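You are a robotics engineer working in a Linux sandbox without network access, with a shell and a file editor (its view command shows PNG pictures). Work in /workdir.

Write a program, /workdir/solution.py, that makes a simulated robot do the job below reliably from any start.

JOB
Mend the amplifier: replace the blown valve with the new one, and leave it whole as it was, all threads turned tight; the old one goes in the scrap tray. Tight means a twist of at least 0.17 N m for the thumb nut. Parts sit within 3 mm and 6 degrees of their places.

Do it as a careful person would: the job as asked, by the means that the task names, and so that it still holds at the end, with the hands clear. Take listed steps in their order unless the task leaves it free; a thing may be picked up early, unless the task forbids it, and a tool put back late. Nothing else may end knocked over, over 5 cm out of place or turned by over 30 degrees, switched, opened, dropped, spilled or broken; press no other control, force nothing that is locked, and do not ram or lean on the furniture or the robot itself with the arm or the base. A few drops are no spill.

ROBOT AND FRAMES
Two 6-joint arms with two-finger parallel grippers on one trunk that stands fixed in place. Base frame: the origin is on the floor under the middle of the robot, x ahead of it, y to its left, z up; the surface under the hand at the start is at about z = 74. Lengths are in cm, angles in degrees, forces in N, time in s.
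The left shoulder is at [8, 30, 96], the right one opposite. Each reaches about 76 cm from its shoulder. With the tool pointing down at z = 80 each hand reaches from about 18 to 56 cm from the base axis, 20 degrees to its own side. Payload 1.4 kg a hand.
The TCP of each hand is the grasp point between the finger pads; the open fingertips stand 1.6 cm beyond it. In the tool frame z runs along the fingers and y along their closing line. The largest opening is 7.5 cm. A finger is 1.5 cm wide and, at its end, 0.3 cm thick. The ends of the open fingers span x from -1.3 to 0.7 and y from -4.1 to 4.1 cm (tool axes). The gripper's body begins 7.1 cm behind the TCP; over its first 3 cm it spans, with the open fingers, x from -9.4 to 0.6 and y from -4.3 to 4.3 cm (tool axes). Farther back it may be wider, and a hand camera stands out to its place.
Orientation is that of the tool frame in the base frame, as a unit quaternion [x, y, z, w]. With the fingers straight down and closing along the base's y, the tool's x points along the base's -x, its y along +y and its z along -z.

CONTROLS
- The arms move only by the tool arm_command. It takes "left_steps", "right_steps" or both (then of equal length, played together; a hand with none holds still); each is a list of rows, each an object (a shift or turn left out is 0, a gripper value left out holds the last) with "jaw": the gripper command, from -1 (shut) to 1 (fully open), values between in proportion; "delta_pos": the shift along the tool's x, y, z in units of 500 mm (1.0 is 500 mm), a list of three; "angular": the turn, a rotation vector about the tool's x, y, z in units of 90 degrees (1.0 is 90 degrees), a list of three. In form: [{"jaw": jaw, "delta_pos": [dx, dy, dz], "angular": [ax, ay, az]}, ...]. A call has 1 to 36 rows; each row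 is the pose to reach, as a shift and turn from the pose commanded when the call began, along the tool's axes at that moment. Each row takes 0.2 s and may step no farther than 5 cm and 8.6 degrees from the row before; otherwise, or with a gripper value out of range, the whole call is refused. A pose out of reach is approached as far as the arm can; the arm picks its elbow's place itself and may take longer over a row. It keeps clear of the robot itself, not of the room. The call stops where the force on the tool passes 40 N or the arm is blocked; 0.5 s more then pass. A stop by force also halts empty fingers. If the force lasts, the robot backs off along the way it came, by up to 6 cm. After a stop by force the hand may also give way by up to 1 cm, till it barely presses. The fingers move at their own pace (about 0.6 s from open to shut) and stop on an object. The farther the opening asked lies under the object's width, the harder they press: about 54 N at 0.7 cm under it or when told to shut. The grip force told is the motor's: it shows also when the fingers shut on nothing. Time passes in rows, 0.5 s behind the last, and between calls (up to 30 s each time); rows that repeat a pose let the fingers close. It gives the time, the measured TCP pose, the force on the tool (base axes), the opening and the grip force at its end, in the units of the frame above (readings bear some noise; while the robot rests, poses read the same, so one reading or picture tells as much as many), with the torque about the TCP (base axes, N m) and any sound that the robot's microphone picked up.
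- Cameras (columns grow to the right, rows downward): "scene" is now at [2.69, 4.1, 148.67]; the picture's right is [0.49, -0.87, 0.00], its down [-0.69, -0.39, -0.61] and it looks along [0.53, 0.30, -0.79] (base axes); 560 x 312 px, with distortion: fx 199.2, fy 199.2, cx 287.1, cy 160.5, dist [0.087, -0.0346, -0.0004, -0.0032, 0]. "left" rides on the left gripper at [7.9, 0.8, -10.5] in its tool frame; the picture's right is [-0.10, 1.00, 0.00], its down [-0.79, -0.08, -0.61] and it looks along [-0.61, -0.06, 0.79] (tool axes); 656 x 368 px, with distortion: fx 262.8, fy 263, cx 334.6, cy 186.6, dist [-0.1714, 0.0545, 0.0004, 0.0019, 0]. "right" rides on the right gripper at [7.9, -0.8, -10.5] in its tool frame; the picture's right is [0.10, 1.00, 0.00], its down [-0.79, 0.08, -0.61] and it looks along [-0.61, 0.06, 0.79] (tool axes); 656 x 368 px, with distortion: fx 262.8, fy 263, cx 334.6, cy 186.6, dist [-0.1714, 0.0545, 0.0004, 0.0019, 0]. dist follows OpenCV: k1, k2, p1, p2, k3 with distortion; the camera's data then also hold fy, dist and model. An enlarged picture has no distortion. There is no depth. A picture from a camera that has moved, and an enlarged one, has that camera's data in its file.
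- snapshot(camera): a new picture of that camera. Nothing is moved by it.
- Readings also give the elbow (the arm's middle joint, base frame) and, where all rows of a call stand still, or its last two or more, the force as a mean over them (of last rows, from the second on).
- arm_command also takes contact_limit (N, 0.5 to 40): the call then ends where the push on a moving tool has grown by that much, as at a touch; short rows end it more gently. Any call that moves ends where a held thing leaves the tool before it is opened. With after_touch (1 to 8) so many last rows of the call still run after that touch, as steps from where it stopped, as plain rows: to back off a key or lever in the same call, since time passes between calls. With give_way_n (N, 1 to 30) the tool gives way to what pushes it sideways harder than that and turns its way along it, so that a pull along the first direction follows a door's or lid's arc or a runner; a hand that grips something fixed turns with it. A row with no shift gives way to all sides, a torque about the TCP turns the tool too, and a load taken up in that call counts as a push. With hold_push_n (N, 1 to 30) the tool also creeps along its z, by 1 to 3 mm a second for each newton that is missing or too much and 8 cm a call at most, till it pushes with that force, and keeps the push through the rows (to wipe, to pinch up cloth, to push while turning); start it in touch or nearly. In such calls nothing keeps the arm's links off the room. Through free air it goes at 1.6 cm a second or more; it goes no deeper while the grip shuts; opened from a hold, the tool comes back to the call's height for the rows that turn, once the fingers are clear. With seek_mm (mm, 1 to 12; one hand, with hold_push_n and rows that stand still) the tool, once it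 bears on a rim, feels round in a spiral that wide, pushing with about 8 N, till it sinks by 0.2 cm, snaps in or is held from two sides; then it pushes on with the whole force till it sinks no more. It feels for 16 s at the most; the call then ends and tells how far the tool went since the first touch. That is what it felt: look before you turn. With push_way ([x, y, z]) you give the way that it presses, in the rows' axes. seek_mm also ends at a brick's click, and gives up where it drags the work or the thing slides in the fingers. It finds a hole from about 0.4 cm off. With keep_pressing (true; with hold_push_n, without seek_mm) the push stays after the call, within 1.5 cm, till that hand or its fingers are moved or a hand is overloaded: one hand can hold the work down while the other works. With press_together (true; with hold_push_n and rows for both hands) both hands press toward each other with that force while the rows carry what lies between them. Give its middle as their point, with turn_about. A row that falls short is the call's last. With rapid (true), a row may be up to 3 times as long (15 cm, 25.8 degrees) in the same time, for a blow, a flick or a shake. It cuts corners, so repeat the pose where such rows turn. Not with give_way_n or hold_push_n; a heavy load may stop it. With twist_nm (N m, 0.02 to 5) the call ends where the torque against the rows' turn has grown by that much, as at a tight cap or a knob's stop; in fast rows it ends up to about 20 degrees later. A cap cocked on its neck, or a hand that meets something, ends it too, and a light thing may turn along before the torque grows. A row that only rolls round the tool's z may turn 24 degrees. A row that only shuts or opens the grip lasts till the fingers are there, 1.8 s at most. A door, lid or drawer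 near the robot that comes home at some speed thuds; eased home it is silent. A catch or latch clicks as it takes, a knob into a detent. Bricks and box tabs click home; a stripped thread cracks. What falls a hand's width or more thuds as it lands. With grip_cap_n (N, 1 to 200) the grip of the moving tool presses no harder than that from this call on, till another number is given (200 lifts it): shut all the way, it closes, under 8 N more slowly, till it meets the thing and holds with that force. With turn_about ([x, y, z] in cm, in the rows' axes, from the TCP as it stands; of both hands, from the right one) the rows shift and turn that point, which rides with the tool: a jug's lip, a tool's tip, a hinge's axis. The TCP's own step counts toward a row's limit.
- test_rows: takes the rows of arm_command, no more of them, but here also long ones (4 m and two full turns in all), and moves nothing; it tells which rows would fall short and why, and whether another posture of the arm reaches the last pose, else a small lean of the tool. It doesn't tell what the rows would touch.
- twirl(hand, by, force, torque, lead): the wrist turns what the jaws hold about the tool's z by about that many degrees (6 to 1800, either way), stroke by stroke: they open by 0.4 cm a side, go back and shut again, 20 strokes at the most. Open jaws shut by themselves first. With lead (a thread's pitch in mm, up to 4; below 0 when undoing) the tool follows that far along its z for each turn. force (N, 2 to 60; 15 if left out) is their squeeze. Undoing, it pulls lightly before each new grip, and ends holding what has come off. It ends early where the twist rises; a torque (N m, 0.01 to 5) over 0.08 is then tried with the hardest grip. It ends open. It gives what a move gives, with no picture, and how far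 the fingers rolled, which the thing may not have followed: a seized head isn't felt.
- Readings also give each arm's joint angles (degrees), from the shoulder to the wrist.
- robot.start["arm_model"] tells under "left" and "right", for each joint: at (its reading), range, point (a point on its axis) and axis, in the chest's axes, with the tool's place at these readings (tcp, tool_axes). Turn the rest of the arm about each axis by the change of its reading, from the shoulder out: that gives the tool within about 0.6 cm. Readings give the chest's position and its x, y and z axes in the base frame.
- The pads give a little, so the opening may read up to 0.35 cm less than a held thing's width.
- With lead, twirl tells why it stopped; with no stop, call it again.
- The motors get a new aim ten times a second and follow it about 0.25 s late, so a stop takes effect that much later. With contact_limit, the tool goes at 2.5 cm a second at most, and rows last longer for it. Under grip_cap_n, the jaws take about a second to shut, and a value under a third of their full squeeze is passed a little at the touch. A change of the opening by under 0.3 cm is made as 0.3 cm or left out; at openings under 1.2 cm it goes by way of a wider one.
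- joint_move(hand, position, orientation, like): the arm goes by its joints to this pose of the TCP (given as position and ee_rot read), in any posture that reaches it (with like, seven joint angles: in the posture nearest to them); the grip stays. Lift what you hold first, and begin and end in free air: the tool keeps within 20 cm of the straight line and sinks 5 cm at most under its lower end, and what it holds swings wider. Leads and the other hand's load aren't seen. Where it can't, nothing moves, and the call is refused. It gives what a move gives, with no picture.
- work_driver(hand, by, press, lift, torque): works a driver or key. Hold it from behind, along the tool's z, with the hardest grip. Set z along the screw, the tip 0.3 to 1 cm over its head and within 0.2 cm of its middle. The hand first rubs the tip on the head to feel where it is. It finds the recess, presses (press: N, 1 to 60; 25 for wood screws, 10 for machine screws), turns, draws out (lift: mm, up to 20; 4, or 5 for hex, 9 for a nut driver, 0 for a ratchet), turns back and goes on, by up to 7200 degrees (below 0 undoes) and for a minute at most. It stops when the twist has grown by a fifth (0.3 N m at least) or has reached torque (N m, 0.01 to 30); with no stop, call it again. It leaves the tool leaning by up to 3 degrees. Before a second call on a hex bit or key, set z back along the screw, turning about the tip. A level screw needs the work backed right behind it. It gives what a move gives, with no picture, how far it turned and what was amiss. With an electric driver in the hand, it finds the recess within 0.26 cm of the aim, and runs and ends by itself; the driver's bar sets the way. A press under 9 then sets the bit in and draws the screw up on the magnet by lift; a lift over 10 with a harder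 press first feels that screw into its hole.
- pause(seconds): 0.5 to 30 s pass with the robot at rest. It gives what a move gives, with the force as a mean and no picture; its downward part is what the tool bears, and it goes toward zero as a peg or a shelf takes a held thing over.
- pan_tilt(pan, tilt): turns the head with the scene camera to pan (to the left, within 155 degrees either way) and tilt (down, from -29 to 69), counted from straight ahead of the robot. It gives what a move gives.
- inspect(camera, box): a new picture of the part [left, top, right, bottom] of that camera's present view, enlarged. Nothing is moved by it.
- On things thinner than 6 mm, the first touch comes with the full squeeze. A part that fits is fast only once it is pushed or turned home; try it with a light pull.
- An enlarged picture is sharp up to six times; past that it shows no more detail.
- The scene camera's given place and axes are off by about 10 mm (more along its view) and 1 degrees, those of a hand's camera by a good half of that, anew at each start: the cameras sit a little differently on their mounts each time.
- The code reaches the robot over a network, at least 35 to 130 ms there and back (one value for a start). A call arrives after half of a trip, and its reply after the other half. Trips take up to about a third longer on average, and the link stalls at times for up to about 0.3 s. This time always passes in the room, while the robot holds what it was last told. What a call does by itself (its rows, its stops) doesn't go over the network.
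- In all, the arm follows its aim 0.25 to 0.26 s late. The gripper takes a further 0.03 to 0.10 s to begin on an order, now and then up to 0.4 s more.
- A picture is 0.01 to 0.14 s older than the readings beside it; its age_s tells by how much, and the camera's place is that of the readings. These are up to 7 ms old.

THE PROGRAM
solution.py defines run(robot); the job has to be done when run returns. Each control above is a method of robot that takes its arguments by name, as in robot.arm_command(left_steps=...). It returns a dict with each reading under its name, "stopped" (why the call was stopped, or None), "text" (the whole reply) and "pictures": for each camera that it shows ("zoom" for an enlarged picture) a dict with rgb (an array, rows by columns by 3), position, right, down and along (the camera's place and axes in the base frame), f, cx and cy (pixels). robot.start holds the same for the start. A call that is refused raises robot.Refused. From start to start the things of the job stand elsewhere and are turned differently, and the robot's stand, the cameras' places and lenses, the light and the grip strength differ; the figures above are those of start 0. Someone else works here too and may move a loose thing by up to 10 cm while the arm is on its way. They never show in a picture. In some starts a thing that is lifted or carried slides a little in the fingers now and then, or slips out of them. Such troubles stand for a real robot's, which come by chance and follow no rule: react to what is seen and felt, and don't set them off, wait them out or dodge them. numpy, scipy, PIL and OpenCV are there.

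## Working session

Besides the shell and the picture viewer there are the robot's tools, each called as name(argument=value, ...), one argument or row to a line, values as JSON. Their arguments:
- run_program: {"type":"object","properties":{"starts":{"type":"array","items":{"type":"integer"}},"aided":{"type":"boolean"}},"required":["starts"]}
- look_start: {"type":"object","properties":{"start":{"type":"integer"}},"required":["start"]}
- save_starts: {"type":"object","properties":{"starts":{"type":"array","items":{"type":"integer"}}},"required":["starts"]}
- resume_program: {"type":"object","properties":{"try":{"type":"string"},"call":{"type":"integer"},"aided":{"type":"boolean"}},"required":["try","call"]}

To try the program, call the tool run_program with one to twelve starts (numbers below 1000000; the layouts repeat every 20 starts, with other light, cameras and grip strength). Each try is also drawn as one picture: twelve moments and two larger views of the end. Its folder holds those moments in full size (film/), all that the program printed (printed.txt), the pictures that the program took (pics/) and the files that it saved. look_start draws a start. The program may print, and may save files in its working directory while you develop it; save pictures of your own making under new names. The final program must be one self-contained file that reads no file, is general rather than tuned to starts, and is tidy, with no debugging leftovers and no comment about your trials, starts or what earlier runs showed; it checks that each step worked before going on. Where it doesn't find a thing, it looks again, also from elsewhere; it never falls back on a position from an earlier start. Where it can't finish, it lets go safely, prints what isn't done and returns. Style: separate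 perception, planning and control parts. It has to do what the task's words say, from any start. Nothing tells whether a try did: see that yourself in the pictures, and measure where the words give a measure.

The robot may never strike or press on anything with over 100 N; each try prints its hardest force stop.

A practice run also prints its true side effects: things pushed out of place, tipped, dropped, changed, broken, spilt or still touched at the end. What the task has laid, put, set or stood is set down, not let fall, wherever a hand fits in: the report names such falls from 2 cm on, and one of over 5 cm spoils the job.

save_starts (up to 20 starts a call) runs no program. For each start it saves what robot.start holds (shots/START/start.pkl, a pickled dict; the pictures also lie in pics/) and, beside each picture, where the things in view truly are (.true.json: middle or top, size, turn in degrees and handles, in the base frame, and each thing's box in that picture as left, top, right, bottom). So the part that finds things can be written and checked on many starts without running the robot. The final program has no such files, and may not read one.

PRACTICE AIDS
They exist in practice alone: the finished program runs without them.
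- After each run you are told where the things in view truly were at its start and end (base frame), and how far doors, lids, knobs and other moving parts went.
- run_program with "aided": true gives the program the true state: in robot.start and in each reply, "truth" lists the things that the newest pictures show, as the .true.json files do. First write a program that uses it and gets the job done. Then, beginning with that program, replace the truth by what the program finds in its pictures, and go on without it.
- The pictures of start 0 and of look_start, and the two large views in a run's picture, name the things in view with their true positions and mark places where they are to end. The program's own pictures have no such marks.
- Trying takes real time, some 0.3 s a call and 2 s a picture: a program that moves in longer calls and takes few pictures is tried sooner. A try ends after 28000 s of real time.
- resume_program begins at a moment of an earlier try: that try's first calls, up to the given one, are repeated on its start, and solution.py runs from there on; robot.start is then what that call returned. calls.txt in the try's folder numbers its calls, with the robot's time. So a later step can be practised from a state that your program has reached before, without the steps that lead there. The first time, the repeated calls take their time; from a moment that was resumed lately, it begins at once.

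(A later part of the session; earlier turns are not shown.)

```bash
cd /workdir/dev && cat p5_control.py
```

```text
# =============================================================================
# Control: the robot's calls, and moves to true poses
# =============================================================================

class Trouble(Exception):
    """A step did not work."""


class Rig:
    """The robot, its latest readings and its cameras."""

    def __init__(self, robot):
        self.robot, self.readings = robot, dict(robot.start)
        self.lenses, self.sounds = dict(robot.start["pictures"]), ""
        self.calibration = Calibration()
        self.arms = {hand: Arm(self, hand) for hand in HANDS}

    def call(self, name, **arguments):
        before = {hand: arm.joints for hand, arm in self.arms.items()}
        try:
            reply = getattr(self.robot, name)(**arguments)
        except self.robot.Refused as refusal:
            raise Trouble(f"the robot refused {name}: {refusal}") from refusal
        self.readings.update(reply)
        self.sounds += str(reply.get("heard") or "")
        for hand, arm in self.arms.items():
            if np.abs(arm.joints - before[hand]).max() > 0.15:
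                self.calibration.arm_moved(hand, arm.joints - before[hand])
        return reply

    def place_view(self, view):
        view.pose = self.calibration.true_camera(view.camera, view.reported, view.joints)
        return view

    def camera(self, camera):
        if camera == "scene":
            return self.calibration.true_camera(camera, camera_pose(self.lenses[camera]), None)
        return self.arms[camera].pose @ self.calibration.mount[camera]

    def picture(self, camera, points=None, margin=8):
        """A view of the whole field, or enlarged to some base-frame points."""
        lens = self.lenses[camera]
        size = np.array(lens["rgb"].shape[1::-1], float)
        low, high = np.zeros(2), size
        if points is not None:
            local = apply(inverse(self.camera(camera)), points)
            flat = np.clip(local[:, :2] / np.maximum(local[:, 2:], 1), -1.5, 1.5)
            k1, k2 = lens.get("dist", (0, 0))[:2]
            square = (flat ** 2).sum(1, keepdims=True)
            pixels = lens["f"] * flat * (1 + k1 * square + k2 * square ** 2) + [lens["cx"], lens["cy"]]
            low, high = np.clip(pixels.min(0) - margin, 0, size), np.clip(pixels.max(0) + margin, 0, size)
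            half = size * np.clip(((high - low) / size).max(), 1 / 6, 1) / 2
            middle = np.clip((low + high) / 2, half, size - half)
            low, high = middle - half, middle + half
        picture = self.call("inspect", camera=camera, box=[int(v) for v in np.rint(np.r_[low, high])])["pictures"]["zoom"]
        view = View(picture)
        view.camera, view.joints = camera, self.arms[camera].joints if camera in HANDS else None
        return self.place_view(view)

    def overview(self, pan):
        """Turn the head and take a picture of its whole field."""
        self.call("pan_tilt", pan=pan, tilt=57.0)
        self.lenses["scene"] = self.call("snapshot", camera="scene")["pictures"]["scene"]
        return self.picture("scene")


class Arm:
    """One arm. Poses given to it are true ones; `aim` is what its motors were last told."""

    OPEN = 7.5
    STIFFNESS = np.array([80, 80, 80, 10, 10, 10])  # N m per radian

    def __init__(self, rig, hand):
        self.rig, self.hand = rig, hand
        self.aim = self.read
        self.droop = np.zeros(6)

    def reading(self, name):
        return np.array(self.rig.readings[f"{self.hand}_{name}"], float)

    @property
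    def read(self):
        return shift(self.reading("position")) @ turn(Rotation.from_quat(self.reading("ee_rot")).as_rotvec())

    @property
    def joints(self):
        q, side = self.reading("joint angles"), SIDE[self.hand]
        return np.array([-side * q[0], q[1], q[3], q[4], side * (q[5] - 90), -side * q[6]])

    @property
    def true_joints(self):
        return self.joints + self.rig.calibration.joint_errors(self.hand)

    @property
    def pose(self):
        return self.rig.calibration.true_tool(self.hand, self.read, self.joints)

    @property
    def opening(self):
        return float(self.reading("width"))

    def aim_for(self, pose):
        return self.aim_at(self.rig.calibration.joints_for(self.hand, pose) + self.droop)

    def aim_at(self, joints):
        return arm_frames(self.hand, np.clip(joints, JOINT_RANGE[:, 0] + 0.5, JOINT_RANGE[:, 1] - 0.5))[-1]

    def play(self, aims, opening=None, **options):
        """Send motor poses as rows, with one opening or one for each."""
        openings = opening if isinstance(opening, list) else [opening] * len(aims)
        for first in range(0, len(aims), 36):
            rows = []
            for aim, width in zip(aims[first:first + 36], openings[first:]):
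                twist = to_twist(inverse(self.aim) @ aim)
                rows.append({"delta_pos": (twist[:3] / 50).tolist(), "angular": (twist[3:] * 2 / np.pi).tolist()})
                if width is not None:
                    rows[-1]["jaw"] = float(np.clip(2 * width / self.OPEN - 1, -1, 1))
            reply = self.rig.call("arm_command", **{self.hand + "_steps": rows}, **options)
            self.aim = self.read if reply["stopped"] or "out of reach" in reply["text"] else aim
            if reply["stopped"]:
                raise Trouble(f"the {self.hand} arm was stopped ({reply['stopped']})")

    def follow(self, poses, step=3.5, opening=None, rest=0, **options):
        """Go through true poses on straight lines, at most `step` cm a row."""
        aims, last = [], self.aim
        for pose in poses:
            goal = self.aim_for(pose)
            twist = to_twist(inverse(last) @ goal)
            distance, angle = gap(last, goal)
            count = max(1, int(np.ceil(max(distance / step, angle / 8.2))))
            aims += [last @ from_twist(twist * (i + 1) / count) for i in range(count)]
            last = goal
        self.play(aims + aims[-1:] * rest, opening, **options)

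    def move(self, pose, **options):
        self.follow([pose], **options)

    def settle(self, pose, point=(0, 0, 0), distance=0.07, angle=0.5, tries=5):
        """Nudge the joints against their friction till a point of the tool is where `pose` has it."""
        for _ in range(tries):
            now = self.pose
            if np.linalg.norm(apply(now, point) - apply(pose, point)) < distance and gap(now, pose)[1] < angle:
                return
            calibration = self.rig.calibration
            missing = calibration.joints_for(self.hand, pose) - calibration.joints_for(self.hand, now)
            told = solve_arm(self.hand, self.aim)[0] + 0.9 * missing
            self.droop = np.clip(told - calibration.joints_for(self.hand, pose), -1.5, 1.5)
            self.play([self.aim_at(told)])

    def relax(self):
        """Stop pressing on whatever the hand touches."""
        self.droop = np.zeros(6)
        self.move(self.pose, step=0.5)

    def push(self, pose, point, force):
        """Press down with a force at a base-frame point, without letting the tool leave `pose`."""
        joints = self.rig.calibration.joints_for(self.hand, pose)
        torques = joint_twists(self.hand, joints).T @ np.r_[-force * UP, np.cross(point, -force * UP)] / 100
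        told = np.linspace(solve_arm(self.hand, self.aim)[0], joints + np.degrees(torques / self.STIFFNESS), 5)
        self.play([self.aim_at(joints) for joints in told[[1, 2, 3, 4, 4, 4]]])

    def close(self, force):
        self.play([self.aim], 0, grip_cap_n=force)

    def open(self, opening):
        """Open the fingers, and wait till they have let go."""
        for _ in range(3):
            self.play([self.aim], opening)
            if self.opening > opening - 0.45:
                return
        raise Trouble(f"the {self.hand} hand does not open")

    def grips(self, width):
        return abs(self.opening - width) < 0.5 and self.reading("gripper_force") > 4
```

```bash
cd /workdir/dev && sed -n 312,345p p8_skills.py && cat p7_plan.py
```

```text
        raise Trouble(f"cannot get the {thing.name} in hand")

    def release(self, arm, thing, carrier=None):
        """Let go of a thing where it stands and raise the hand clear of it."""
        arm.relax()
        thing.put(thing.pose, carrier)
        arm.open(HANDLING[thing.name].opening)
        arm.move(backed_off(arm.pose, HOVER), step=1.2)

    def set_down(self, arm, thing, pose):
        """Lower a thing from just above its place till it is borne, and let go."""
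        tool = pose @ inverse(thing.offset)
        arm.move(raised(tool, 1.2), step=1.2)
        lag = arm.pose[2, 3] - tool[2, 3] - 1.2
        if lag > 0.9:
            raise Trouble(f"something lies where the {thing.name} was to go")
        for depth in (0.55, 1.1, 1.7, 2.3):
            arm.move(raised(tool, -depth - lag), step=0.4, rest=1)
            if arm.pose[2, 3] - tool[2, 3] + depth > 0.35:
                self.release(arm, thing)
                return
        raise Trouble(f"nothing bears the {thing.name}")

    def mate(self, arm, part, pose, bottom=0.0):
        """Feel a part down onto its seat, or to `bottom` above it. The hand keeps its grip."""
        handling, fitting = HANDLING[part.name], Fitting(arm, self.world.chassis, part, pose)
        self.travel(arm, fitting.tool(handling.lift))
        self.need_amplifier(arm)
        self.sight_load(arm, part)
        arm.move(fitting.tool(handling.lift), step=1)
        for catch, following in zip((None, *handling.catches), (*handling.catches, None)):
            if following is None:
                fitting.lower(bottom - 0.6, (bottom + catch) / 2)
                break


# =============================================================================
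# Planning: grasps
# =============================================================================

def pinch_at(height, heading, tilt):
    """Tool poses that pinch a thing's z axis at a height."""
    return tool_pose(np.multiply.outer(height, UP), heading, tilt) @ shift(-PINCH)


def fingertips_at(height, heading, tilt):
    """Tool poses that pinch a thing's z axis with the fingertips reaching down to a height."""
    tools = pinch_at(0.0, heading, tilt)
    tips = apply(tools, [(0.72, 0, 1.37), (-0.48, 0, 1.55)])
    return raised(tools, height - tips[..., 2].min(-1))


def backed_off(tool, distance):
    """The tool drawn back as steeply as it can be without its fingers sweeping sideways."""
    closing = tool[..., :3, 1]
    return shift(distance * unit(UP - closing[..., 2:] * closing)) @ tool


def valve_grasps():
    rings = ((5.5, np.arange(15, 106, 15)), (4.1, np.arange(45, 106, 15)), (2.1, np.arange(30, 166, 15)))
    return np.concatenate([pinch_at(height, 0, np.r_[tilts, -tilts]) for height, tilts in rings])


@dataclass
class Handling:
    """How a part is gripped and put on the amplifier."""

    grasps: np.ndarray  # tool poses in the part's frame
    width: float        # between the fingers
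    force: float        # of the grip
    lift: float         # rise that frees it from the amplifier
    catches: tuple      # heights over its seat at which it may catch on the way down
    capture: float      # how far off it may be and still go on
    spins: bool = False  # its turn about its own axis does not matter
    snaps: bool = False  # it needs a firm push
    slides: float = 0.0  # below this height it may be slid about to find its way

    @property
    def opening(self):
        return self.width + 1.35


VALVE_HANDLING = Handling(valve_grasps(), 3.0, 25, 7.5, (1.35,), 0.25, spins=True, snaps=True)
HANDLING = {
    "thumb nut": Handling(fingertips_at(0.35, 0, np.arange(10, 36, 5)), 2.4, 30, 4.0, (1.3,), 0.12, spins=True),
    "guard cage": Handling(pinch_at(11.9, *combinations((-90, 90), np.arange(-30, 41, 10))),
                           4.8, 200, 13.5, (9.6, 1.6), 0.2, slides=3.0),
    "keeper bar": Handling(fingertips_at(0.18, *combinations((0, 180), np.arange(-20, 36, 5))),
                           1.75, 35, 5.0, (3.1, 1.8), 0.13, slides=4.0),
    "valve shield": Handling(pinch_at(7.3, *combinations(np.arange(0, 360, 15), (10, 20, 30))),
                             4.05, 30, 13.0, (2.9, 1.45), 0.25, snaps=True),
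    "blown valve": VALVE_HANDLING,
    "new valve": VALVE_HANDLING,
}
HOVER = 4.5


@dataclass
class Place:
    """The poses that a thing may have somewhere, and the rise that takes it clear of there."""

    poses: np.ndarray
    lift: float = HOVER
    costs: np.ndarray = 0.0
    steepest: float = 180.0


@dataclass
class Hold:
    """A hand with one of a thing's grasps."""

    hand: str
    grasp: int


@dataclass
class Transfer:
    """The holds that take a thing from one pose to another, and what that costs."""

    holds: list
    start: np.ndarray
    end: np.ndarray
    cost: float


def other_hand(hand):
    return HANDS[1 - HANDS.index(hand)]


def strain(margin):
    """The cost of working near the joints' limits."""
    return np.where(margin > 3, 0.012 * np.maximum(25 - margin, 0) ** 2, np.inf)


def crowding(room):
    """The cost of working near other things."""
    return np.where(room > 0.2, 8 * np.maximum(1.2 - room, 0) ** 2, np.inf)


def hand_balls(opening):
    return np.vstack([finger_balls(opening), LINK_BALLS[6]])


# =============================================================================
# Planning: room and routes
# =============================================================================

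class Space:
    """What one arm has to keep clear of."""

    def __init__(self, world, hand, without=(), extra=()):
        self.hand, self.table, self.calibration = hand, world.table, world.calibration
        self.bodies = [(np.eye(4), TRUNK), *extra] + [
            (thing.pose, thing.bulk) for thing in world.present()
            if thing not in without and thing.carrier is not world.arms[hand]]

    def distance(self, points):
        """How far points are from things other than the table."""
        flat = points.reshape(-1, 3)
        distance = self.table.distance(flat) + 0.3
        for pose, solids in self.bodies:
            local, corners = apply(inverse(pose), flat), corners_of(solids)
            near = np.flatnonzero(((local > corners.min(0) - 11) & (local < corners.max(0) + 11)).all(1))
            for solid in solids if len(near) else ():
                distance[near] = np.minimum(distance[near], solid.distance(local[near]))
        return distance.reshape(points.shape[:-1])

    def room_at(self, joints, opening, load=np.zeros((0, 4))):
        """The arm's least clearance in each posture. Fingertips may come nearer than the rest."""
        centres, radii = arm_balls(self.hand, joints, opening, load)
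        distance = np.minimum(self.distance(centres), centres[..., 2] - TABLE)
        return (distance - radii + 0.35 * (radii < 0.45)).min(-1)

    def room(self, tools, opening, load=np.zeros((0, 4))):
        return self.room_at(solve_arm(self.hand, tools)[0], opening, load)

    def margin(self, tools, lift):
        passed = (tools, raised(tools, lift), backed_off(tools, min(lift, HOVER)))
        return np.min([self.calibration.margin(self.hand, poses) for poses in passed], axis=0)

    def vias(self, ends):
        """Poses to go by: above and behind both ends, and high in front of the shoulder."""
        base = arm_base(self.hand)
        outward = (ends[:, :3, 3] - base) * [1, 1, 0]
        near = [shift(rise * UP - pull * unit(outward)) @ ends
                for pull, rise in zip(*combinations((0, 7, 15), (0, 5, 11, 19))) if pull or rise]
        bearings, reach, rise, tilt = combinations(np.linspace(*bearing(outward), 3), (30, 42), (8, 18), (25, 60))
        high = shift(base) @ turn_z(bearings) @ tool_pose(np.column_stack([reach, 0 * reach, rise]), 0, tilt)
        vias = np.concatenate([*near, ends @ shift(0, 0, -7), high])
        return vias[self.calibration.margin(self.hand, vias) > 2]

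    def route(self, start, goal, opening, load, wanted):
        """Tool poses from start to goal, closer together where there is less room, or None."""
        ends = np.array([start, goal])
        joints = solve_arm(self.hand, np.concatenate([ends, self.vias(ends)]))[0]
        weighted = joints * (0.7, 0.7, 0.6, 0.4, 0.3, 0.2)
        end_room, legs = self.room_at(joints[:2], opening, load), {}

        def leg(a, b):
            count = int(np.linalg.norm(weighted[a] - weighted[b])) + 2
            postures = np.linspace(joints[a], joints[b], count)
            tools, room = arm_frames(self.hand, postures)[-1], self.room_at(postures, opening, load)
            needed = (end_room - 0.25 + 0.12 * cdist(tools[:, :3, 3], ends[:, :3, 3])).min(1)
            return (tools, room) if (room >= np.minimum(wanted, needed)).all() else None

        lengths = cdist(weighted, weighted) + 4
        for _ in range(400):
            previous = dijkstra(lengths, indices=0, return_predecessors=True)[1]
            if previous[1] < 0:
                break
            nodes = [1]
            while nodes[0]:
                nodes.insert(0, previous[nodes[0]])
            for pair in zip(nodes, nodes[1:]):
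                legs[pair] = legs.get(pair) or leg(*pair)
                if legs[pair] is None:
                    lengths[pair] = lengths[pair[::-1]] = np.inf
                    break
            else:
                return [tool for pair in zip(nodes, nodes[1:]) for tool in paced(*legs[pair])]
        return None


def paced(tools, room):
    """Every so many of a path's poses, so that each makes one row."""
    chosen, last = [], tools[0]
    for tool, following, space in zip(tools[1:], tools[2:], room[1:]):
        distance, angle = gap(last, following)
        if distance > np.clip(space, 1.5, 4.6) or angle > 7.8:
            chosen.append(tool)
            last = tool
    return chosen + [tools[-1]]


# =============================================================================
# Planning: passing a valve from hand to hand
# =============================================================================

class HandOvers:
    """Which grasps of a valve can follow each other, and where."""

    SPINS, BACK, COST = np.arange(0, 360, 30), 6.0, 14.0

    def __init__(self, calibration, handling):
        self.calibration, self.handling = calibration, handling
        x, y, z, heading, slope = combinations((33, 41), (-12, 0, 12), (100, 109), self.SPINS, np.arange(15, 180, 30))
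        middles = shift(x, y, z) @ turn_z(heading) @ turn_y(slope) @ shift(0, 0, -4)
        self.poses = middles[:, None] @ turn_z(self.SPINS)
        grasps = handling.grasps
        self.strain = {hand: np.array([self.strain_of(hand, self.poses @ grasp) for grasp in grasps]) for hand in HANDS}
        self.crowding = np.full((len(grasps), len(grasps), len(self.SPINS)), np.inf)
        heights = apply(grasps, PINCH)[:, 2]
        for a, b in np.argwhere(heights[:, None] > heights + 1.9):
            self.crowding[a, b] = crowding(self.room_between(grasps[a], turn_z(self.SPINS) @ grasps[b]) - 0.25)
            self.crowding[b, a] = np.roll(self.crowding[a, b, ::-1], 1)

    def strain_of(self, hand, tools):
        margins = [self.calibration.margin(hand, tools @ shift(0, 0, -back)) for back in (0, self.BACK)]
        return strain(np.minimum(*margins) - 3)

    def room_between(self, first, seconds):
        """The least gap between two hands at the valve, also while either backs away."""
        rows = hand_balls(self.handling.opening - 0.5)
        rooms = []
        for back_a, back_b in ((0, 0), (2.5, 0), (0, 2.5)):
            a = apply(first @ shift(0, 0, -back_a), rows[:, :3])
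            b = apply(seconds @ shift(0, 0, -back_b), rows[:, :3])
            gaps = cdist(b.reshape(-1, 3), a).reshape(len(b), len(a), len(a)) - rows[:, 3] - rows[:, 3:]
            rooms.append(gaps.min((1, 2)))
        return np.min(rooms, axis=0)

    def table(self):
        """The cost of passing between each grasp of the left hand and each of the right."""
        costs = np.full(self.crowding.shape, np.inf)
        for a, b, k in np.argwhere(np.isfinite(self.crowding)):
            both = self.strain["left"][a] + np.roll(self.strain["right"][b], -k, axis=1)
            costs[a, b, k] = np.partition(both.ravel(), 8)[8] + self.crowding[a, b, k] + self.COST
        return costs.min(2)

    def choices(self, giver, taker, in_hand):
        """The giver's poses and the taker's turns about the valve, the best first."""
        costs = self.strain_of(giver.hand, self.poses @ inverse(in_hand))[..., None] + np.stack(
            [np.roll(self.strain[taker.hand][taker.grasp], -k, axis=1) + self.crowding[giver.grasp, taker.grasp, k]
             for k in range(len(self.SPINS))], -1)
        costs += 0.1 * (self.poses[..., 2, 3, None] - 100)
        for index in np.argsort(costs, axis=None)[:min(300, np.isfinite(costs).sum())]:
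            middle, spin, k = np.unravel_index(index, costs.shape)
            yield self.poses[middle, spin], turn_z(self.SPINS[k])


# =============================================================================
# Planning: the moves of the job
# =============================================================================

class Planner:
    def __init__(self, world):
        self.world, self.calibration = world, world.calibration
        self.spots = {}

    @cached_property
    def hand_overs(self):
        return HandOvers(self.calibration, VALVE_HANDLING)

    @cached_property
    def passing(self):
        """Cheapest costs and predecessors between all holds of a valve, the left hand's first."""
        table = self.hand_overs.table()
        none = np.full(table.shape, np.inf)
        return dijkstra(np.block([[none, table], [table.T, none]]), return_predecessors=True)

    @staticmethod
    def rest_pose(hand):
        return shift(arm_base(hand)) @ turn_z(55 * SIDE[hand]) @ tool_pose((30, 0, 6), 0, 20)

    def space_and_load(self, arm):
        """What an arm has to keep clear of right now, and balls for what it carries."""
        space = Space(self.world, arm.hand, extra=[self.world.arm_body(self.world.arms[other_hand(arm.hand)])])
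        thing = self.world.load(arm)
        if thing is None:
            return space, np.zeros((0, 4))
        return space, np.column_stack([apply(thing.offset, thing.balls[:, :3]), thing.balls[:, 3]])

    def route(self, arm, goal, opening, wanted):
        if self.calibration.margin(arm.hand, goal) < 0.5:
            return None
        space, load = self.space_and_load(arm)
        return space.route(arm.pose, goal, opening, load, wanted) or space.route(arm.pose, goal, opening, load, wanted / 2)

    def way_out(self, arm):
        """The nearest pose with some room, straight above or behind the hand."""
        space, load = self.space_and_load(arm)
        rises = np.arange(0, 15.0, 2)
        tools = np.concatenate([raised(arm.pose, rises), arm.pose @ shift(0, 0, -rises[:5])])
        room = space.room(tools, arm.opening, load)
        worth = np.minimum(room, 2.5) - 0.04 * np.r_[rises, 2 * rises[:5]]
        return tools[np.argmax(np.where(self.calibration.margin(arm.hand, tools) > 0.5, worth, -np.inf))]

    def opening(self, hand, thing, tool):
        """How far to open a hand for a grasp: wider than needed where there is room."""
        space, needed = Space(self.world, hand, [thing]), HANDLING[thing.name].opening
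        tools = np.array([backed_off(tool, back) for back in (0, 1.5, 3)])
        return next((needed + more for more in (1.0, 0.5) if space.room(tools, needed + more).min() > 0.8), needed)

    def pressing(self, part):
        """The hold, and the part's pose for it, that suit a firm push best."""
        place, grasps = self.whereabouts(part), HANDLING[part.name].grasps
        place.lift = HOVER + 1
        costs, poses = np.hstack([self.options(Space(self.world, hand, [part]), part, grasps, place) for hand in HANDS])
        best = costs.argmin()
        if not np.isfinite(costs[best]):
            return None
        return Hold(HANDS[best // len(grasps)], best % len(grasps)), place.poses[int(poses[best])]

    def viewpoints(self, hand, target, distances, room, count):
        """Tool poses, as unlike each other as may be, whose camera looks down at a point."""
        heading, tilt, distance = combinations(np.arange(0, 360, 15), np.arange(-10, 46, 7), distances)
        attitudes = tool_pose((0, 0, 0), heading, tilt)
        cameras = attitudes @ CAMERA_MOUNT[hand]
        tools = shift(target - cameras[:, :3, 3] - distance[:, None] * cameras[:, :3, 2]) @ attitudes
        costs = strain(self.calibration.margin(hand, tools) - 4) + 0.25 * distance + 6 * cameras[:, 2, 2]
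        usable = np.isfinite(costs)
        usable[usable] = Space(self.world, hand).room(tools[usable], 7.5) > room
        tools, costs, chosen = tools[usable], costs[usable], []
        joints, novelty = solve_arm(hand, tools)[0], np.full(len(tools), 90.0)
        for _ in range(min(count, len(tools))):
            chosen.append(np.argmin(costs - 0.08 * novelty))
            novelty = np.minimum(novelty, np.linalg.norm(joints - joints[chosen[-1]], axis=1))
        return tools[chosen]

    def seat(self, part, steepest=41.0):
        handling = HANDLING[part.name]
        spins = turn_z(np.arange(0, 360, 10) if handling.spins else np.zeros(1))
        return Place(self.world.chassis.pose @ part.seat @ spins, handling.lift, steepest=steepest)

    def socket(self):
        """The new valve's seat, for any hand that can put it in."""
        return self.seat(self.world.new_valve, 76.0)

    def whereabouts(self, thing):
        """The `Hold` that a thing is in, or the place from which it can be taken."""
        if thing.carrier in self.world.arms.values():
            return Hold(thing.carrier.hand, thing.grasp)
        handling = HANDLING[thing.name]
        poses = thing.pose @ turn_z(np.arange(0, 360, 5) if handling.spins else np.zeros(1))
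        return Place(poses, handling.lift, steepest=41.0) if self.world.fitted(thing) else Place(poses)

    def in_tray(self):
        """A valve on the tray's floor, lying or with one end raised a little."""
        x, heading, slope, spin = combinations((-1.5, 0, 1.5), np.arange(0, 360, 20), (62, 76, 90, 104),
                                               np.arange(0, 360, 20))
        poses = shift(x, 0, 0) @ turn_z(heading) @ turn_y(slope) @ shift(0, 0, -4) @ turn_z(spin)
        corners = apply(poses, corners_of(self.world.old_valve.solids))
        room = ((6.1, 4.6) - np.abs(corners[..., :2])).min((1, 2))
        poses = self.world.tray.pose @ raised(poses, TRAY_FLOOR - corners[..., 2].min(1))
        costs = crowding(room - 0.5) + np.abs(slope - 90) / 6
        return Place(poses[np.isfinite(costs)], costs=costs[np.isfinite(costs)])

    def options(self, space, thing, grasps, place):
        """For each grasp, the cost and the index of the pose that suits it best at a place."""
        tools, opening = place.poses @ grasps[:, None], HANDLING[thing.name].opening
        tilt, slant = angle_between(tools[..., :3, 2], -UP), np.abs(tools[..., 2, 1])
        costs = place.costs + 12 * slant ** 2 + np.abs(tilt - 12) / (8 if place.steepest < 180 else 30)
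        bulky = LINK_BALLS[6][:, :3]
        possible = (tilt < place.steepest) & (
            (tools[..., 2, :3] @ bulky.T + tools[..., 2, 3:] - LINK_BALLS[6][:, 3]).min(-1) > TABLE + 0.2)
        costs[possible] += strain(space.margin(tools[possible], place.lift))
        costs[~possible] = np.inf
        order = np.argsort(costs + np.random.default_rng(0).exponential(1.0, costs.shape), axis=1)
        checked = np.zeros(costs.shape, bool)
        np.put_along_axis(checked, order[:, :max(40, 400 // len(grasps))], True, axis=1)
        checked &= np.isfinite(costs)
        if checked.any():
            passed = [backed_off(tools[checked], back) for back in (0, 1.5, HOVER)] + [raised(tools[checked], place.lift)]
            costs[checked] += crowding(np.min([space.room(poses, opening) for poses in passed], axis=0))
        costs[~checked] = np.inf
        return costs.min(1), costs.argmin(1)

    def transfer(self, thing, goal, without=(), liked=None):
        """The best way to take a thing from where it is to a place, or None."""
        source = self.whereabouts(thing)
        grasps, held = HANDLING[thing.name].grasps.copy(), isinstance(source, Hold)
        holds = [Hold(hand, grasp) for hand in HANDS for grasp in range(len(grasps))]
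        spaces = [Space(self.world, hand, (thing, *without)) for hand in HANDS]
        if held:
            grasps[source.grasp] = inverse(thing.offset)
            first = np.where([hold == source for hold in holds], 0, np.inf)
        else:
            first, starts = np.hstack([self.options(space, thing, grasps, source) for space in spaces])
            first -= [6 * (hold == liked) for hold in holds]
        last, ends = np.hstack([self.options(space, thing, grasps, goal) for space in spaces])
        between, previous = np.where(np.eye(len(holds)), 0, np.inf), None
        if HANDLING[thing.name] is VALVE_HANDLING and (first + last).min() > first.min() + last.min() + HandOvers.COST:
            between, previous = self.passing
        totals = first[:, None] + between + last
        a, b = np.unravel_index(totals.argmin(), totals.shape)
        if not np.isfinite(totals[a, b]):
            return None
        chain = [b]
        while chain[0] != a:
            chain.insert(0, previous[a, chain[0]])
        start = thing.pose if held else source.poses[int(starts[a])]
        return Transfer([holds[i] for i in chain], start, goal.poses[int(ends[b])], totals[a, b])

    def hand_over(self, thing, giver, taker):
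        """The valve's pose for the giver, and the same turned for the taker's grasp."""
        grasp, opening = VALVE_HANDLING.grasps[taker.grasp], VALVE_HANDLING.opening
        giver_space, taker_space = (Space(self.world, hold.hand, [thing]) for hold in (giver, taker))
        for pose, spin in self.hand_overs.choices(giver, taker, thing.offset):
            giving, taking = (tool @ shift(0, 0, np.array([0, -HandOvers.BACK]))
                              for tool in (pose @ inverse(thing.offset), pose @ spin @ grasp))
            if min(giver_space.room(giving, opening).min(), taker_space.room(taking, opening).min()) < 3:
                continue
            (a, radii), (b, _) = (arm_balls(hold.hand, solve_arm(hold.hand, tools[0])[0], opening - 0.5)
                                  for hold, tools in ((giver, giving), (taker, taking)))
            if (cdist(a, b) - radii - radii[:, None] - 1.5 * (np.maximum(radii, radii[:, None]) > 3.5)).min() > 0.2:
                return pose, spin
        return None

    def strokes(self, nut, hold=None):
        """The hold and the widest sweep of turns (low, high) in which a nut can be worked."""
        handling, spins, best = HANDLING[nut.name], np.arange(0, 720, 5), None
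        poses = self.world.chassis.pose @ nut.seat @ turn_z(spins[:72])
        for option in [hold] if hold else [Hold(hand, i) for hand in HANDS for i in range(len(handling.grasps))]:
            space, tools = Space(self.world, option.hand, [nut]), poses @ handling.grasps[option.grasp]
            usable = space.margin(tools, 1.0) > 4
            usable[usable] = space.room(tools[usable], handling.opening) > 0.2
            runs, count = ndimage.label(np.tile(usable, 2))
            for sweep in (spins[runs == label] for label in range(1, count + 1)):
                tools = self.world.chassis.pose @ nut.seat @ turn_z(sweep.mean()) @ handling.grasps[option.grasp]
                worth = min(np.ptp(sweep), 220) - 2 * angle_between(tools[:3, 2], -UP)
                if np.ptp(sweep) >= 50 and space.margin(tools, HOVER) > 3 and (best is None or worth > best[0]):
                    best = worth, option, sweep[0], sweep[-1]
        return best and best[1:]

    def fetching_arm(self):
        """Balls where an arm will be when it picks up the new valve."""
        world, valve = self.world, self.world.new_valve
        plan = valve.known and valve.carrier is None and self.transfer(valve, self.socket(), [*world.covers, world.old_valve])
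        if not plan:
            return None
        hand, tool = plan.holds[0].hand, plan.start @ VALVE_HANDLING.grasps[plan.holds[0].grasp]
        return Balls(*arm_balls(hand, solve_arm(hand, tool)[0], 7.5))

    def hold_for(self, part):
        """The hold in which a cover comes off the amplifier."""
        world = self.world
        if not world.fitted(part):
            return Hold(part.carrier.hand, part.grasp)
        if part in world.nuts:
            return (self.strokes(part) or [None])[0]
        outer, grasps = world.covers[:world.covers.index(part) + 1], HANDLING[part.name].grasps
        costs = np.array([self.options(Space(world, hand, outer), part, grasps, self.seat(part))[0] for hand in HANDS])
        side, grasp = np.unravel_index(costs.argmin(), costs.shape)
        return Hold(HANDS[side], grasp)

    def allot_spots(self):
        """Choose a spot on the bare table for each cover that is not lying there yet."""
        world, table, centre = self.world, self.world.table, self.world.chassis.pose[:3, 3]
        free = ndimage.distance_transform_edt(table.bare, table.CELL)
        points = table.points[::2, ::2][(free > 2)[::2, ::2]]
        points = points[np.linalg.norm(points - centre, axis=1) < 42]
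        lattice = (shift(points)[:, None] @ turn_z(np.arange(0, 360, 15))).reshape(-1, 4, 4)
        fetching_arm, taken, self.spots = self.fetching_arm(), [], {}
        for part in (world.cage, world.shield, world.bar, *world.nuts):
            hold = None if part.carrier is None else self.hold_for(part)
            if hold is None:
                continue
            space, grasp = Space(world, hold.hand, [part], taken), HANDLING[part.name].grasps[hold.grasp]
            footprint = part.balls[part.balls[:, 2] == part.balls[0, 2]]
            room = table.lookup(free, apply(lattice, footprint[:, :3]), 0).min(1) - footprint[0, 3]
            poses, room = lattice[room > 0.6], room[room > 0.6]
            costs = strain(space.margin(poses @ grasp, HOVER) - 3)
            poses, room, costs = (values[np.isfinite(costs)] for values in (poses, room, costs))
            centres = apply(poses, footprint[:, :3])
            room = np.minimum(room, space.distance(centres).min(1) - footprint[0, 3])
            costs += 0.6 * np.maximum(4.5 - room, 0) ** 2 + 0.12 * np.linalg.norm(poses[:, :3, 3] - centre, axis=1)
            costs += np.abs(solve_arm(hold.hand, poses @ grasp)[0][:, 5]) / 90
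            if fetching_arm:
                tops = (centres + UP * np.ptp(part.balls[:, 2])).reshape(-1, 3)
                costs += 5 * np.clip(7 - fetching_arm.distance(tops).reshape(centres.shape[:2]).min(1), 0, 5)
            place = Place(poses[room > 0.6], costs=costs[room > 0.6])
            if len(place.poses):
                cost, index = self.options(space, part, grasp[None], place)
                if np.isfinite(cost[0]):
                    self.spots[part] = place.poses[index[0]]
                    taken.append((self.spots[part], part.bulk))

    def spot(self, part):
        spins = turn_z(np.arange(0, 360, 15) if HANDLING[part.name].spins else np.zeros(1))
        return Place(raised(self.spots[part], 0.4) @ spins) if part in self.spots else None


class HoleSearch:
    """Where a hole may be, given the tries that have missed it."""

    def __init__(self, centre, capture):
        offsets = np.column_stack(combinations(*[np.linspace(-4, 4, 25) * capture] * 2))
        square = (offsets ** 2).sum(1) / capture ** 2
        self.points, self.capture = centre + offsets, capture
        self.belief = np.exp(-square / 1.5) + 0.05 * np.exp(-square / 10)

    def reached_from(self, points):
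        return np.exp(-(cdist(points, self.points) / self.capture) ** 4)

    def best(self):
        return self.points[np.argmax(self.reached_from(self.points) @ self.belief)]

    def missed(self, aimed, touched):
        self.belief *= (1 - [[0.4], [0.8]] * self.reached_from([aimed, touched])).prod(0)
```

```bash
cd /workdir/dev && cat p6_world.py p3_models.py
```

```text
# =============================================================================
# Perception: the things of the job and where they are
# =============================================================================

PINCH = np.array([-0.1, 0.0, 0.9])


def standing(period):
    """The ways to stand for a thing that looks the same after turning by `period`."""
    return turn_z(np.arange(0, period, 15.0))


def lying(middle, height, tilt):
    """The ways to lie for a round thing, with its middle over the origin."""
    return standing(360) @ shift(0, 0, height) @ turn_y(tilt) @ shift(0, 0, -middle)


class Thing:
    """A thing of the job. It stands at `offset` from its carrier, or else in the base frame.

    `seat` is its place on the amplifier, `grasp` the number of its latest grasp, and `bias`
    the error, in the tool's frame, of its fit when it is in a hand. A fit with more support
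    than `sure` leaves no doubt.
    """

    def __init__(self, name, solids, attitudes, seat=None, bulk=None, sure=0.62):
        self.name, self.solids, self.attitudes, self.seat, self.sure = name, solids, attitudes, seat, sure
        self.bulk, self.balls = bulk or solids, cover(solids)
        self.known, self.carrier, self.offset = False, None, None
        self.grasp, self.bias = None, np.eye(4)

    @property
    def pose(self):
        return self.offset if self.carrier is None else self.carrier.pose @ self.offset

    def middle(self, pose=None):
        return apply(self.pose if pose is None else pose, bounding_ball(self.solids)[0])

    def bottom(self, pose):
        return apply(pose, corners_of(self.solids))[:, 2].min()

    def put(self, pose, carrier=None):
        self.known, self.carrier = True, carrier
        self.offset = pose if carrier is None else inverse(carrier.pose) @ pose

    def lose(self):
        self.put(self.pose)
        self.known = False


class World:
    """What is believed about the table, and how pictures correct it."""

    def __init__(self, calibration, arms):
        self.calibration, self.arms, self.table = calibration, arms, TableMap()
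        valve_seat, valve_attitudes = shift(0, 0, DECK + 0.1), lying(4, 1.5, 92)
        self.chassis = Thing("amplifier", CHASSIS, standing(360))
        self.nuts = [Thing("thumb nut", NUT, standing(1), shift(x, 0, DECK + CAGE_HEIGHT)) for x in (-STUD_X, STUD_X)]
        self.cage = Thing("guard cage", CAGE, standing(180), shift(0, 0, DECK), CAGE_BULK)
        self.bar = Thing("keeper bar", BAR, standing(180), shift(0, 0, DECK + SHIELD_HEIGHT), sure=0.7)
        self.shield = Thing("valve shield", SHIELD, standing(1), shift(0, 0, DECK))
        self.old_valve = Thing("blown valve", valve_solids("brown"), valve_attitudes, valve_seat, sure=0.73)
        self.new_valve = Thing("new valve", valve_solids("black"), valve_attitudes, valve_seat, sure=0.73)
        self.tray = Thing("scrap tray", TRAY, standing(180), bulk=TRAY_BULK)
        self.stand = Thing("valve stand", STAND, standing(180))
        self.covers = [*self.nuts, self.cage, self.bar, self.shield]
        self.things = [self.chassis, *self.covers, self.old_valve, self.new_valve, self.tray, self.stand]
        self.chassis.carrier, self.chassis.offset = calibration, np.eye(4)
        for part in (*self.covers, self.old_valve):
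            part.carrier, part.offset = self.chassis, part.seat

    def load(self, arm):
        return next((thing for thing in self.things if thing.carrier is arm), None)

    def fitted(self, part):
        return part.carrier is self.chassis

    def present(self):
        return [thing for thing in self.things if (self.chassis if self.fitted(thing) else thing).known]

    def shape(self, thing):
        """A thing's solids with those of the parts fitted to it."""
        return thing.solids + [solid.shifted(part.offset[:3, 3])
                               for part in self.things if part.carrier is thing for solid in part.solids]

    def arm_body(self, arm):
        return np.eye(4), [Balls(*arm_balls(arm.hand, arm.true_joints, arm.opening))]

    def own_bodies(self, view):
        """The robot as a view shows it."""
        return [(np.eye(4), TRUNK)] + [(arm.pose, finger_solids(arm.opening)) if hand == view.camera
                                       else self.arm_body(arm) for hand, arm in self.arms.items()]

    def surroundings(self, view, thing):
        return self.own_bodies(view) + [(other.pose, other.solids) for other in self.present()
                                        if other is not thing and other.carrier is not thing]

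    def table_colour(self, view):
        points = self.table.points[self.table.bare] if self.table.bare.any() else table_grid((50, 0), 26, 1)
        colour = table_colour_in(view, points.reshape(-1, 3)[:30000])
        return np.array(COLOURS["table"], float) if colour is None else colour

    def map_table(self, view):
        colour, self.table = self.table_colour(view), TableMap()
        resting = [(thing.pose, thing.solids) for thing in self.present()]
        self.table.update(view, colour, resting, self.own_bodies(view))

    def fit_fingers(self, view, before=None):
        """Fit the fingers in their own camera's view, going on from an earlier fit."""
        view.pose = CAMERA_MOUNT[view.camera]
        pose, doubt = np.eye(4), spread(view.pose, (0.4, 0.4, 0.7), 0.4)
        if before:
            pose, doubt = before.pose, 2 * before.covariance + 0.003 * doubt
        return fit_body([view], pose, finger_solids(self.arms[view.camera].opening), doubt, spacing=4)

    def observe_amplifier(self, view):
        """Learn from a picture of the amplifier. Returns the fit if it is good enough."""
        calibration = self.calibration
        calibration.loosen_amplifier(0.02, 0.05)
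        doubt = 2 * calibration.amplifier_doubt(view) + spread(view.pose, 0.1, 0.3)
        fit = fit_body([view], calibration.amplifier, self.shape(self.chassis), doubt,
                       self.surroundings(view, self.chassis))
        if fit.support < 0.6 or fit.amount < 40 or calibration.surprise(view, fit)[2] > 7:
            return None
        calibration.learn(view, fit)
        view.pose = calibration.true_camera(view.camera, view.reported, view.joints)
        return fit

    def fit_resting(self, view, thing, guess, distance, angle):
        """Fit a thing that may have slid and turned on the table by about so much."""
        freedom = spread(shift(thing.middle(guess)), (distance, distance, 0.05), (0.3, 0.3, angle))
        fit = fit_body([view], guess, self.shape(thing), self.calibration.camera_doubt(view) + freedom,
                       self.surroundings(view, thing), spacing=5)
        if thing is not self.chassis:
            # The distance told by its size is about as doubtful as the height of the table.
            ray, sunk = thing.middle(fit.pose) - view.pose[:3, 3], TABLE - thing.bottom(fit.pose)
            fit.pose = shift(0.4 * sunk * ray[2] * ray / (ray @ ray)) @ fit.pose
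        return fit

    def fit_gripped(self, view, thing, distance, angle):
        """Fit a thing that may have slid and swung between the fingers by about so much."""
        tool = self.arms[view.camera].pose
        freedom = spread(tool @ shift(PINCH), (distance, 0.04, distance), (0.4, angle, 0.4))
        bias = tool @ thing.bias @ inverse(tool)
        fit = fit_body([view], bias @ thing.pose, thing.solids, freedom, self.surroundings(view, thing), spacing=5)
        fit.pose = inverse(bias) @ fit.pose
        return fit

    def fit_seated(self, view, part):
        """Fit a part that should be sitting on its seat."""
        pose = self.chassis.pose @ part.seat
        freedom = spread(shift(part.middle(pose)), (0.12, 0.12, 0.5), (1.5, 1.5, 1.5))
        return fit_body([view], pose, part.solids, freedom, self.surroundings(view, part), spacing=5)

    def tray_is_filled(self, view):
        """Whether something covers a part of the tray's floor."""
        x, y = combinations(np.linspace(-5.5, 5.5, 34), np.linspace(-4, 4, 25))
        pixels, depth = view.project(apply(self.tray.pose, np.column_stack([x, y, 0 * x + TRAY_FLOOR])))
        seen = view.contains(pixels) & (view.cast(pixels, self.own_bodies(view))[0] > depth)
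        return (warmth(view.colours(pixels[None])[0][seen]) > -0.08).sum() > 20

    def guesses(self, view, thing):
        """Where in a view a lost thing may be, the likeliest first."""
        found = scan(view, self.table_colour(view), self.shape(thing), thing.attitudes,
                     self.surroundings(view, thing), 4)
        if thing is not self.chassis and thing.offset is not None:
            found.sort(key=lambda hit: 0.003 * np.linalg.norm(thing.middle(hit[1]) - thing.middle()) - hit[0])
        return [pose for score, pose in found if score > 0.12]

    def recognise(self, view, thing, near, radius):
        """The fit of a thing that a view shows within `radius` of a point, if it does."""
        score, guess = search(view, self.table_colour(view), self.shape(thing), thing.attitudes, near, radius,
                              self.surroundings(view, thing), 1)[0]
        fit = self.fit_resting(view, thing, guess, 0.8, 8) if score > 0.17 else None
        return fit if fit and fit.support > thing.sure else None


# =============================================================================
# Perception: shapes of the parts. The amplifier's frame stands on the table under
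# the middle socket, x along the row of valves, y toward the back.
# =============================================================================

TABLE = 74.0
DECK, SOCKET_TOP = 5.4, 6.85
STUD_X, STUD_TOP = 6.8, 17.3
NUT_RADIUS, NUT_HEIGHT = 1.23, 1.3
CAGE_HEIGHT, HANDLE_HEIGHT = 10.6, 2.0
SHIELD_HEIGHT = 8.8
BAR_HEIGHT = 0.8

CHASSIS = [
    box((-12, 12), (-4.02, 11.57), (0.56, DECK), "cream", 1, 0.3),
    box((-10.18, -3.02), (6.4, 9.16), (DECK, 11), "slate"),
    box((3.82, 9.8), (6.4, 9.16), (DECK, 11), "slate"),
    box((-9.45, -3.75), (4.8, 10.6), (6.1, 10.18), "slate", 0.6, 0.5),
    box((4.6, 9.12), (4.8, 10.6), (6.1, 10.18), "slate", 0.6, 0.5),
    Cylinder(0.3, 7.77, 1.37, DECK, 10.6, "steel", 0.5),
    Cylinder(0, 0, 1.63, DECK, SOCKET_TOP, "china", 0.5),
    disc(0, 0, 1.05, SOCKET_TOP, "groove"),
    disc(0, 0, 0.7, SOCKET_TOP + 0.01, "china"),
] + [solid for side in (-1, 1) for solid in (
    Cylinder(side * STUD_X, 0, 0.295, DECK, STUD_TOP - 0.1, "steel"),
    Cylinder(side * 4.2, 0, 1.1, DECK, 6.7, "china", 0.3),
    Cylinder(side * 4.2, 0, 0.9, 6.7, 11.1, "glass", 0))]


def cage_solids():
    x, y, half = 8.23, 2.68, 0.14
    solids = [box((-8.5, 8.5), (-2.8, 2.8), (10.33, CAGE_HEIGHT), "slate"),
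              box((-2.39, 2.39), (-0.7, 0.7), (10.3, CAGE_HEIGHT + HANDLE_HEIGHT), "brown", 1, 0.15)]

    def strip(x0, x1, y0, y1, heights, weight):
        solids.append(box((x0 - half, x1 + half), (y0 - half, y1 + half), heights, "black", weight, creases=False))

    for side in (-1, 1):
        for place in np.linspace(-x, x, 8):
            strip(place, place, side * y, side * y, (0.6, 9.6), 0.4)
        for place in (-1.0, 1.0):
            strip(side * x, side * x, place, place, (0.6, 9.6), 0.4)
        for heights in ((0, 0.6), (9.6, 10.33)):
            strip(-x, x, side * y, side * y, heights, 0.7)
            strip(side * x, side * x, 2 * half - y, y - 2 * half, heights, 0.7)
    return solids


CAGE = cage_solids()
CAGE_BULK = [box((-8.5, 8.5), (-2.8, 2.8), (0, CAGE_HEIGHT), "slate"), CAGE[1]]
NUT = [Cylinder(0, 0, NUT_RADIUS, 0.27, NUT_HEIGHT - 0.01, "knurl", 0.3), Cylinder(0, 0, 0.7, 0, 0.27, "knurl", 0),
       disc(0, 0, NUT_RADIUS, NUT_HEIGHT, "brass", 2), disc(0, 0, 0.365, NUT_HEIGHT + 0.01, "knurl", 1.5)]
SHIELD = [Cylinder(0, 0, 2.04, 0, SHIELD_HEIGHT, "red"), disc(0, 0, 1.09, SHIELD_HEIGHT, "maroon")]
BAR = [box((-7.59, 7.59), (-0.89, 0.89), (0, BAR_HEIGHT), "brown")] + [
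    disc(x, 0, 0.4, BAR_HEIGHT, "groove") for x in (-STUD_X, STUD_X)]


def valve_solids(base_colour):
    return [Cylinder(0, 0, 0.98, 0.15, 1.35, "slate", 0.15),
            Cylinder(0, 0, 1.57, 1.35, 2.82, base_colour, 1.5),
            Cylinder(0, 0, 1.43, 2.82, 6.7, "glass", 0.6),
            Cylinder(0, 0, 1.1, 6.7, 7.8, "glass", 0)]


TRAY_FLOOR = 0.4
TRAY = [Hull([(sx * (6.47 - inset - dx), sy * (4.97 - inset - dy), z) for inset, z in ((0, 3), (0.22, 0))
              for dx, dy in ((0, 0.5), (0.5, 0)) for sx in (-1, 1) for sy in (-1, 1)], "blue", creases=False)]
TRAY_BULK = [box((-6.1, 6.1), (-4.6, 4.6), (0, TRAY_FLOOR), "blue")] + [solid for side in (-1, 1) for solid in (
    box((-6.5, 6.5), (side * 4.6, side * 5), (0, 3), "blue"), box((side * 6.1, side * 6.5), (-4.6, 4.6), (0, 3), "blue"))]
STAND = [box((-5.2, 5.2), (-2.5, 2.5), (0, 1.8), "wood", 1, 0.15)] + [disc(x, 0, 1.05, 1.8, "groove") for x in (-2.7, 2.7)]

CAMERA_MOUNT = {hand: frame((7.92, 0.76 * side, -10.5), (-0.6087, -0.0597 * side, 0.7912), (-0.0975 * side, 0.9952, 0))
                for hand, side in SIDE.items()}


def finger_solids(opening):
    """The gripper in its tool frame. Each section is (front x, back x, z, pad, thickness)."""
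    solids = [box((-9.4, 0.7), (-opening / 2 - 3.3, opening / 2 + 3.3), (-10, -4.99), "black", 0)]
    for side in (-1, 1):
        def corners(*points):
            return [(x, side * (opening / 2 - 0.04 + y), z) for x, y, z in points]
        tip = corners((0.72, 0, 1.37), (-0.48, 0, 1.55), (0.72, 0.216, 1.37), (-0.48, 0.216, 1.55))
        knee = corners((0.676, 0.068, -0.97), (-2.75, 0.068, -0.97), (0.676, 0.645, -0.97), (-2.75, 0.3, -0.97))
        root = corners((0.536, 0.433, -5), (-6.42, 0.433, -5), (0.536, 2.463, -5), (-6.42, 0.5, -5))
        solids += [Hull(tip + knee, "black", creases=False), Hull(knee + root, "black", creases=False)]
    return solids


TRUNK = [box((-10, 14), (-38, 38), (70, 92), "black", 0)]


def balls(xs, ys, zs, radius):
    """Rows of x, y, z and radius for a lattice of balls."""
    return np.column_stack(combinations(xs, ys, zs, radius))


def cover(solids):
    """A lattice of balls that fills the box around some solids."""
    corners = corners_of(solids)
    low, high = corners.min(0), corners.max(0)
    radius = min(2.1, (high - low).min() / 2)
    counts = np.ceil((high - low - 2 * radius) / (1.5 * radius) - 0.01).astype(int) + 1
    return balls(*map(np.linspace, low + radius, high - radius, counts), 1.2 * radius)


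def finger_balls(opening):
    sections = ((1.2, -0.35, 0.33), (0.5, -0.9, 0.4), (-0.3, -1.6, 0.5), (-1.3, -2.5, 0.7),
                (-2.7, -3.6, 0.95), (-4.3, -5.0, 1.25), (-6.0, -7.0, 1.8))
    return np.vstack([balls(np.linspace(back, 0.7 - 0.9 * radius, 3), side * (opening / 2 + radius - 0.2), z, radius)
                      for z, back, radius in sections for side in (-1, 1)])


LINK_BALLS = {
    1: balls(0, 0, (14, 20, 26), 4.5),
    2: balls(-6, 0, (1, 6, 11, 16, 20), 3.8),
    3: np.vstack([balls(0, 0, 0, 4.3), balls(-3, 0, 3, 3.8)]),
    4: np.vstack([balls((-4.5, -7.5), 0, 0.5, 3.8), balls(-6.5, 0, -3, 3.3)]),
    6: np.vstack([balls((-7.8, -4.4, -1), (-3, 0, 3), -8.6, 2.0), balls(-4.4, 0, (-11.5, -14.5, -17.5), 3.4),
                  balls(-8, 0, -11.5, 2.0), balls((0, 2, 4, 6), 0, -11.2, 1.0), balls(8.5, 0, -11.3, 2.2)])}


def arm_balls(hand, joints, opening, load=np.zeros((0, 4))):
    """Centres and radii of balls that cover an arm, and a load given in its tool frame."""
    frames = arm_frames(hand, joints)
    groups = [(6, finger_balls(opening)), *LINK_BALLS.items(), (6, load)]
    return (np.concatenate([apply(frames[link], rows[:, :3]) for link, rows in groups], -2),
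            np.concatenate([rows[:, 3] for _, rows in groups]))
```

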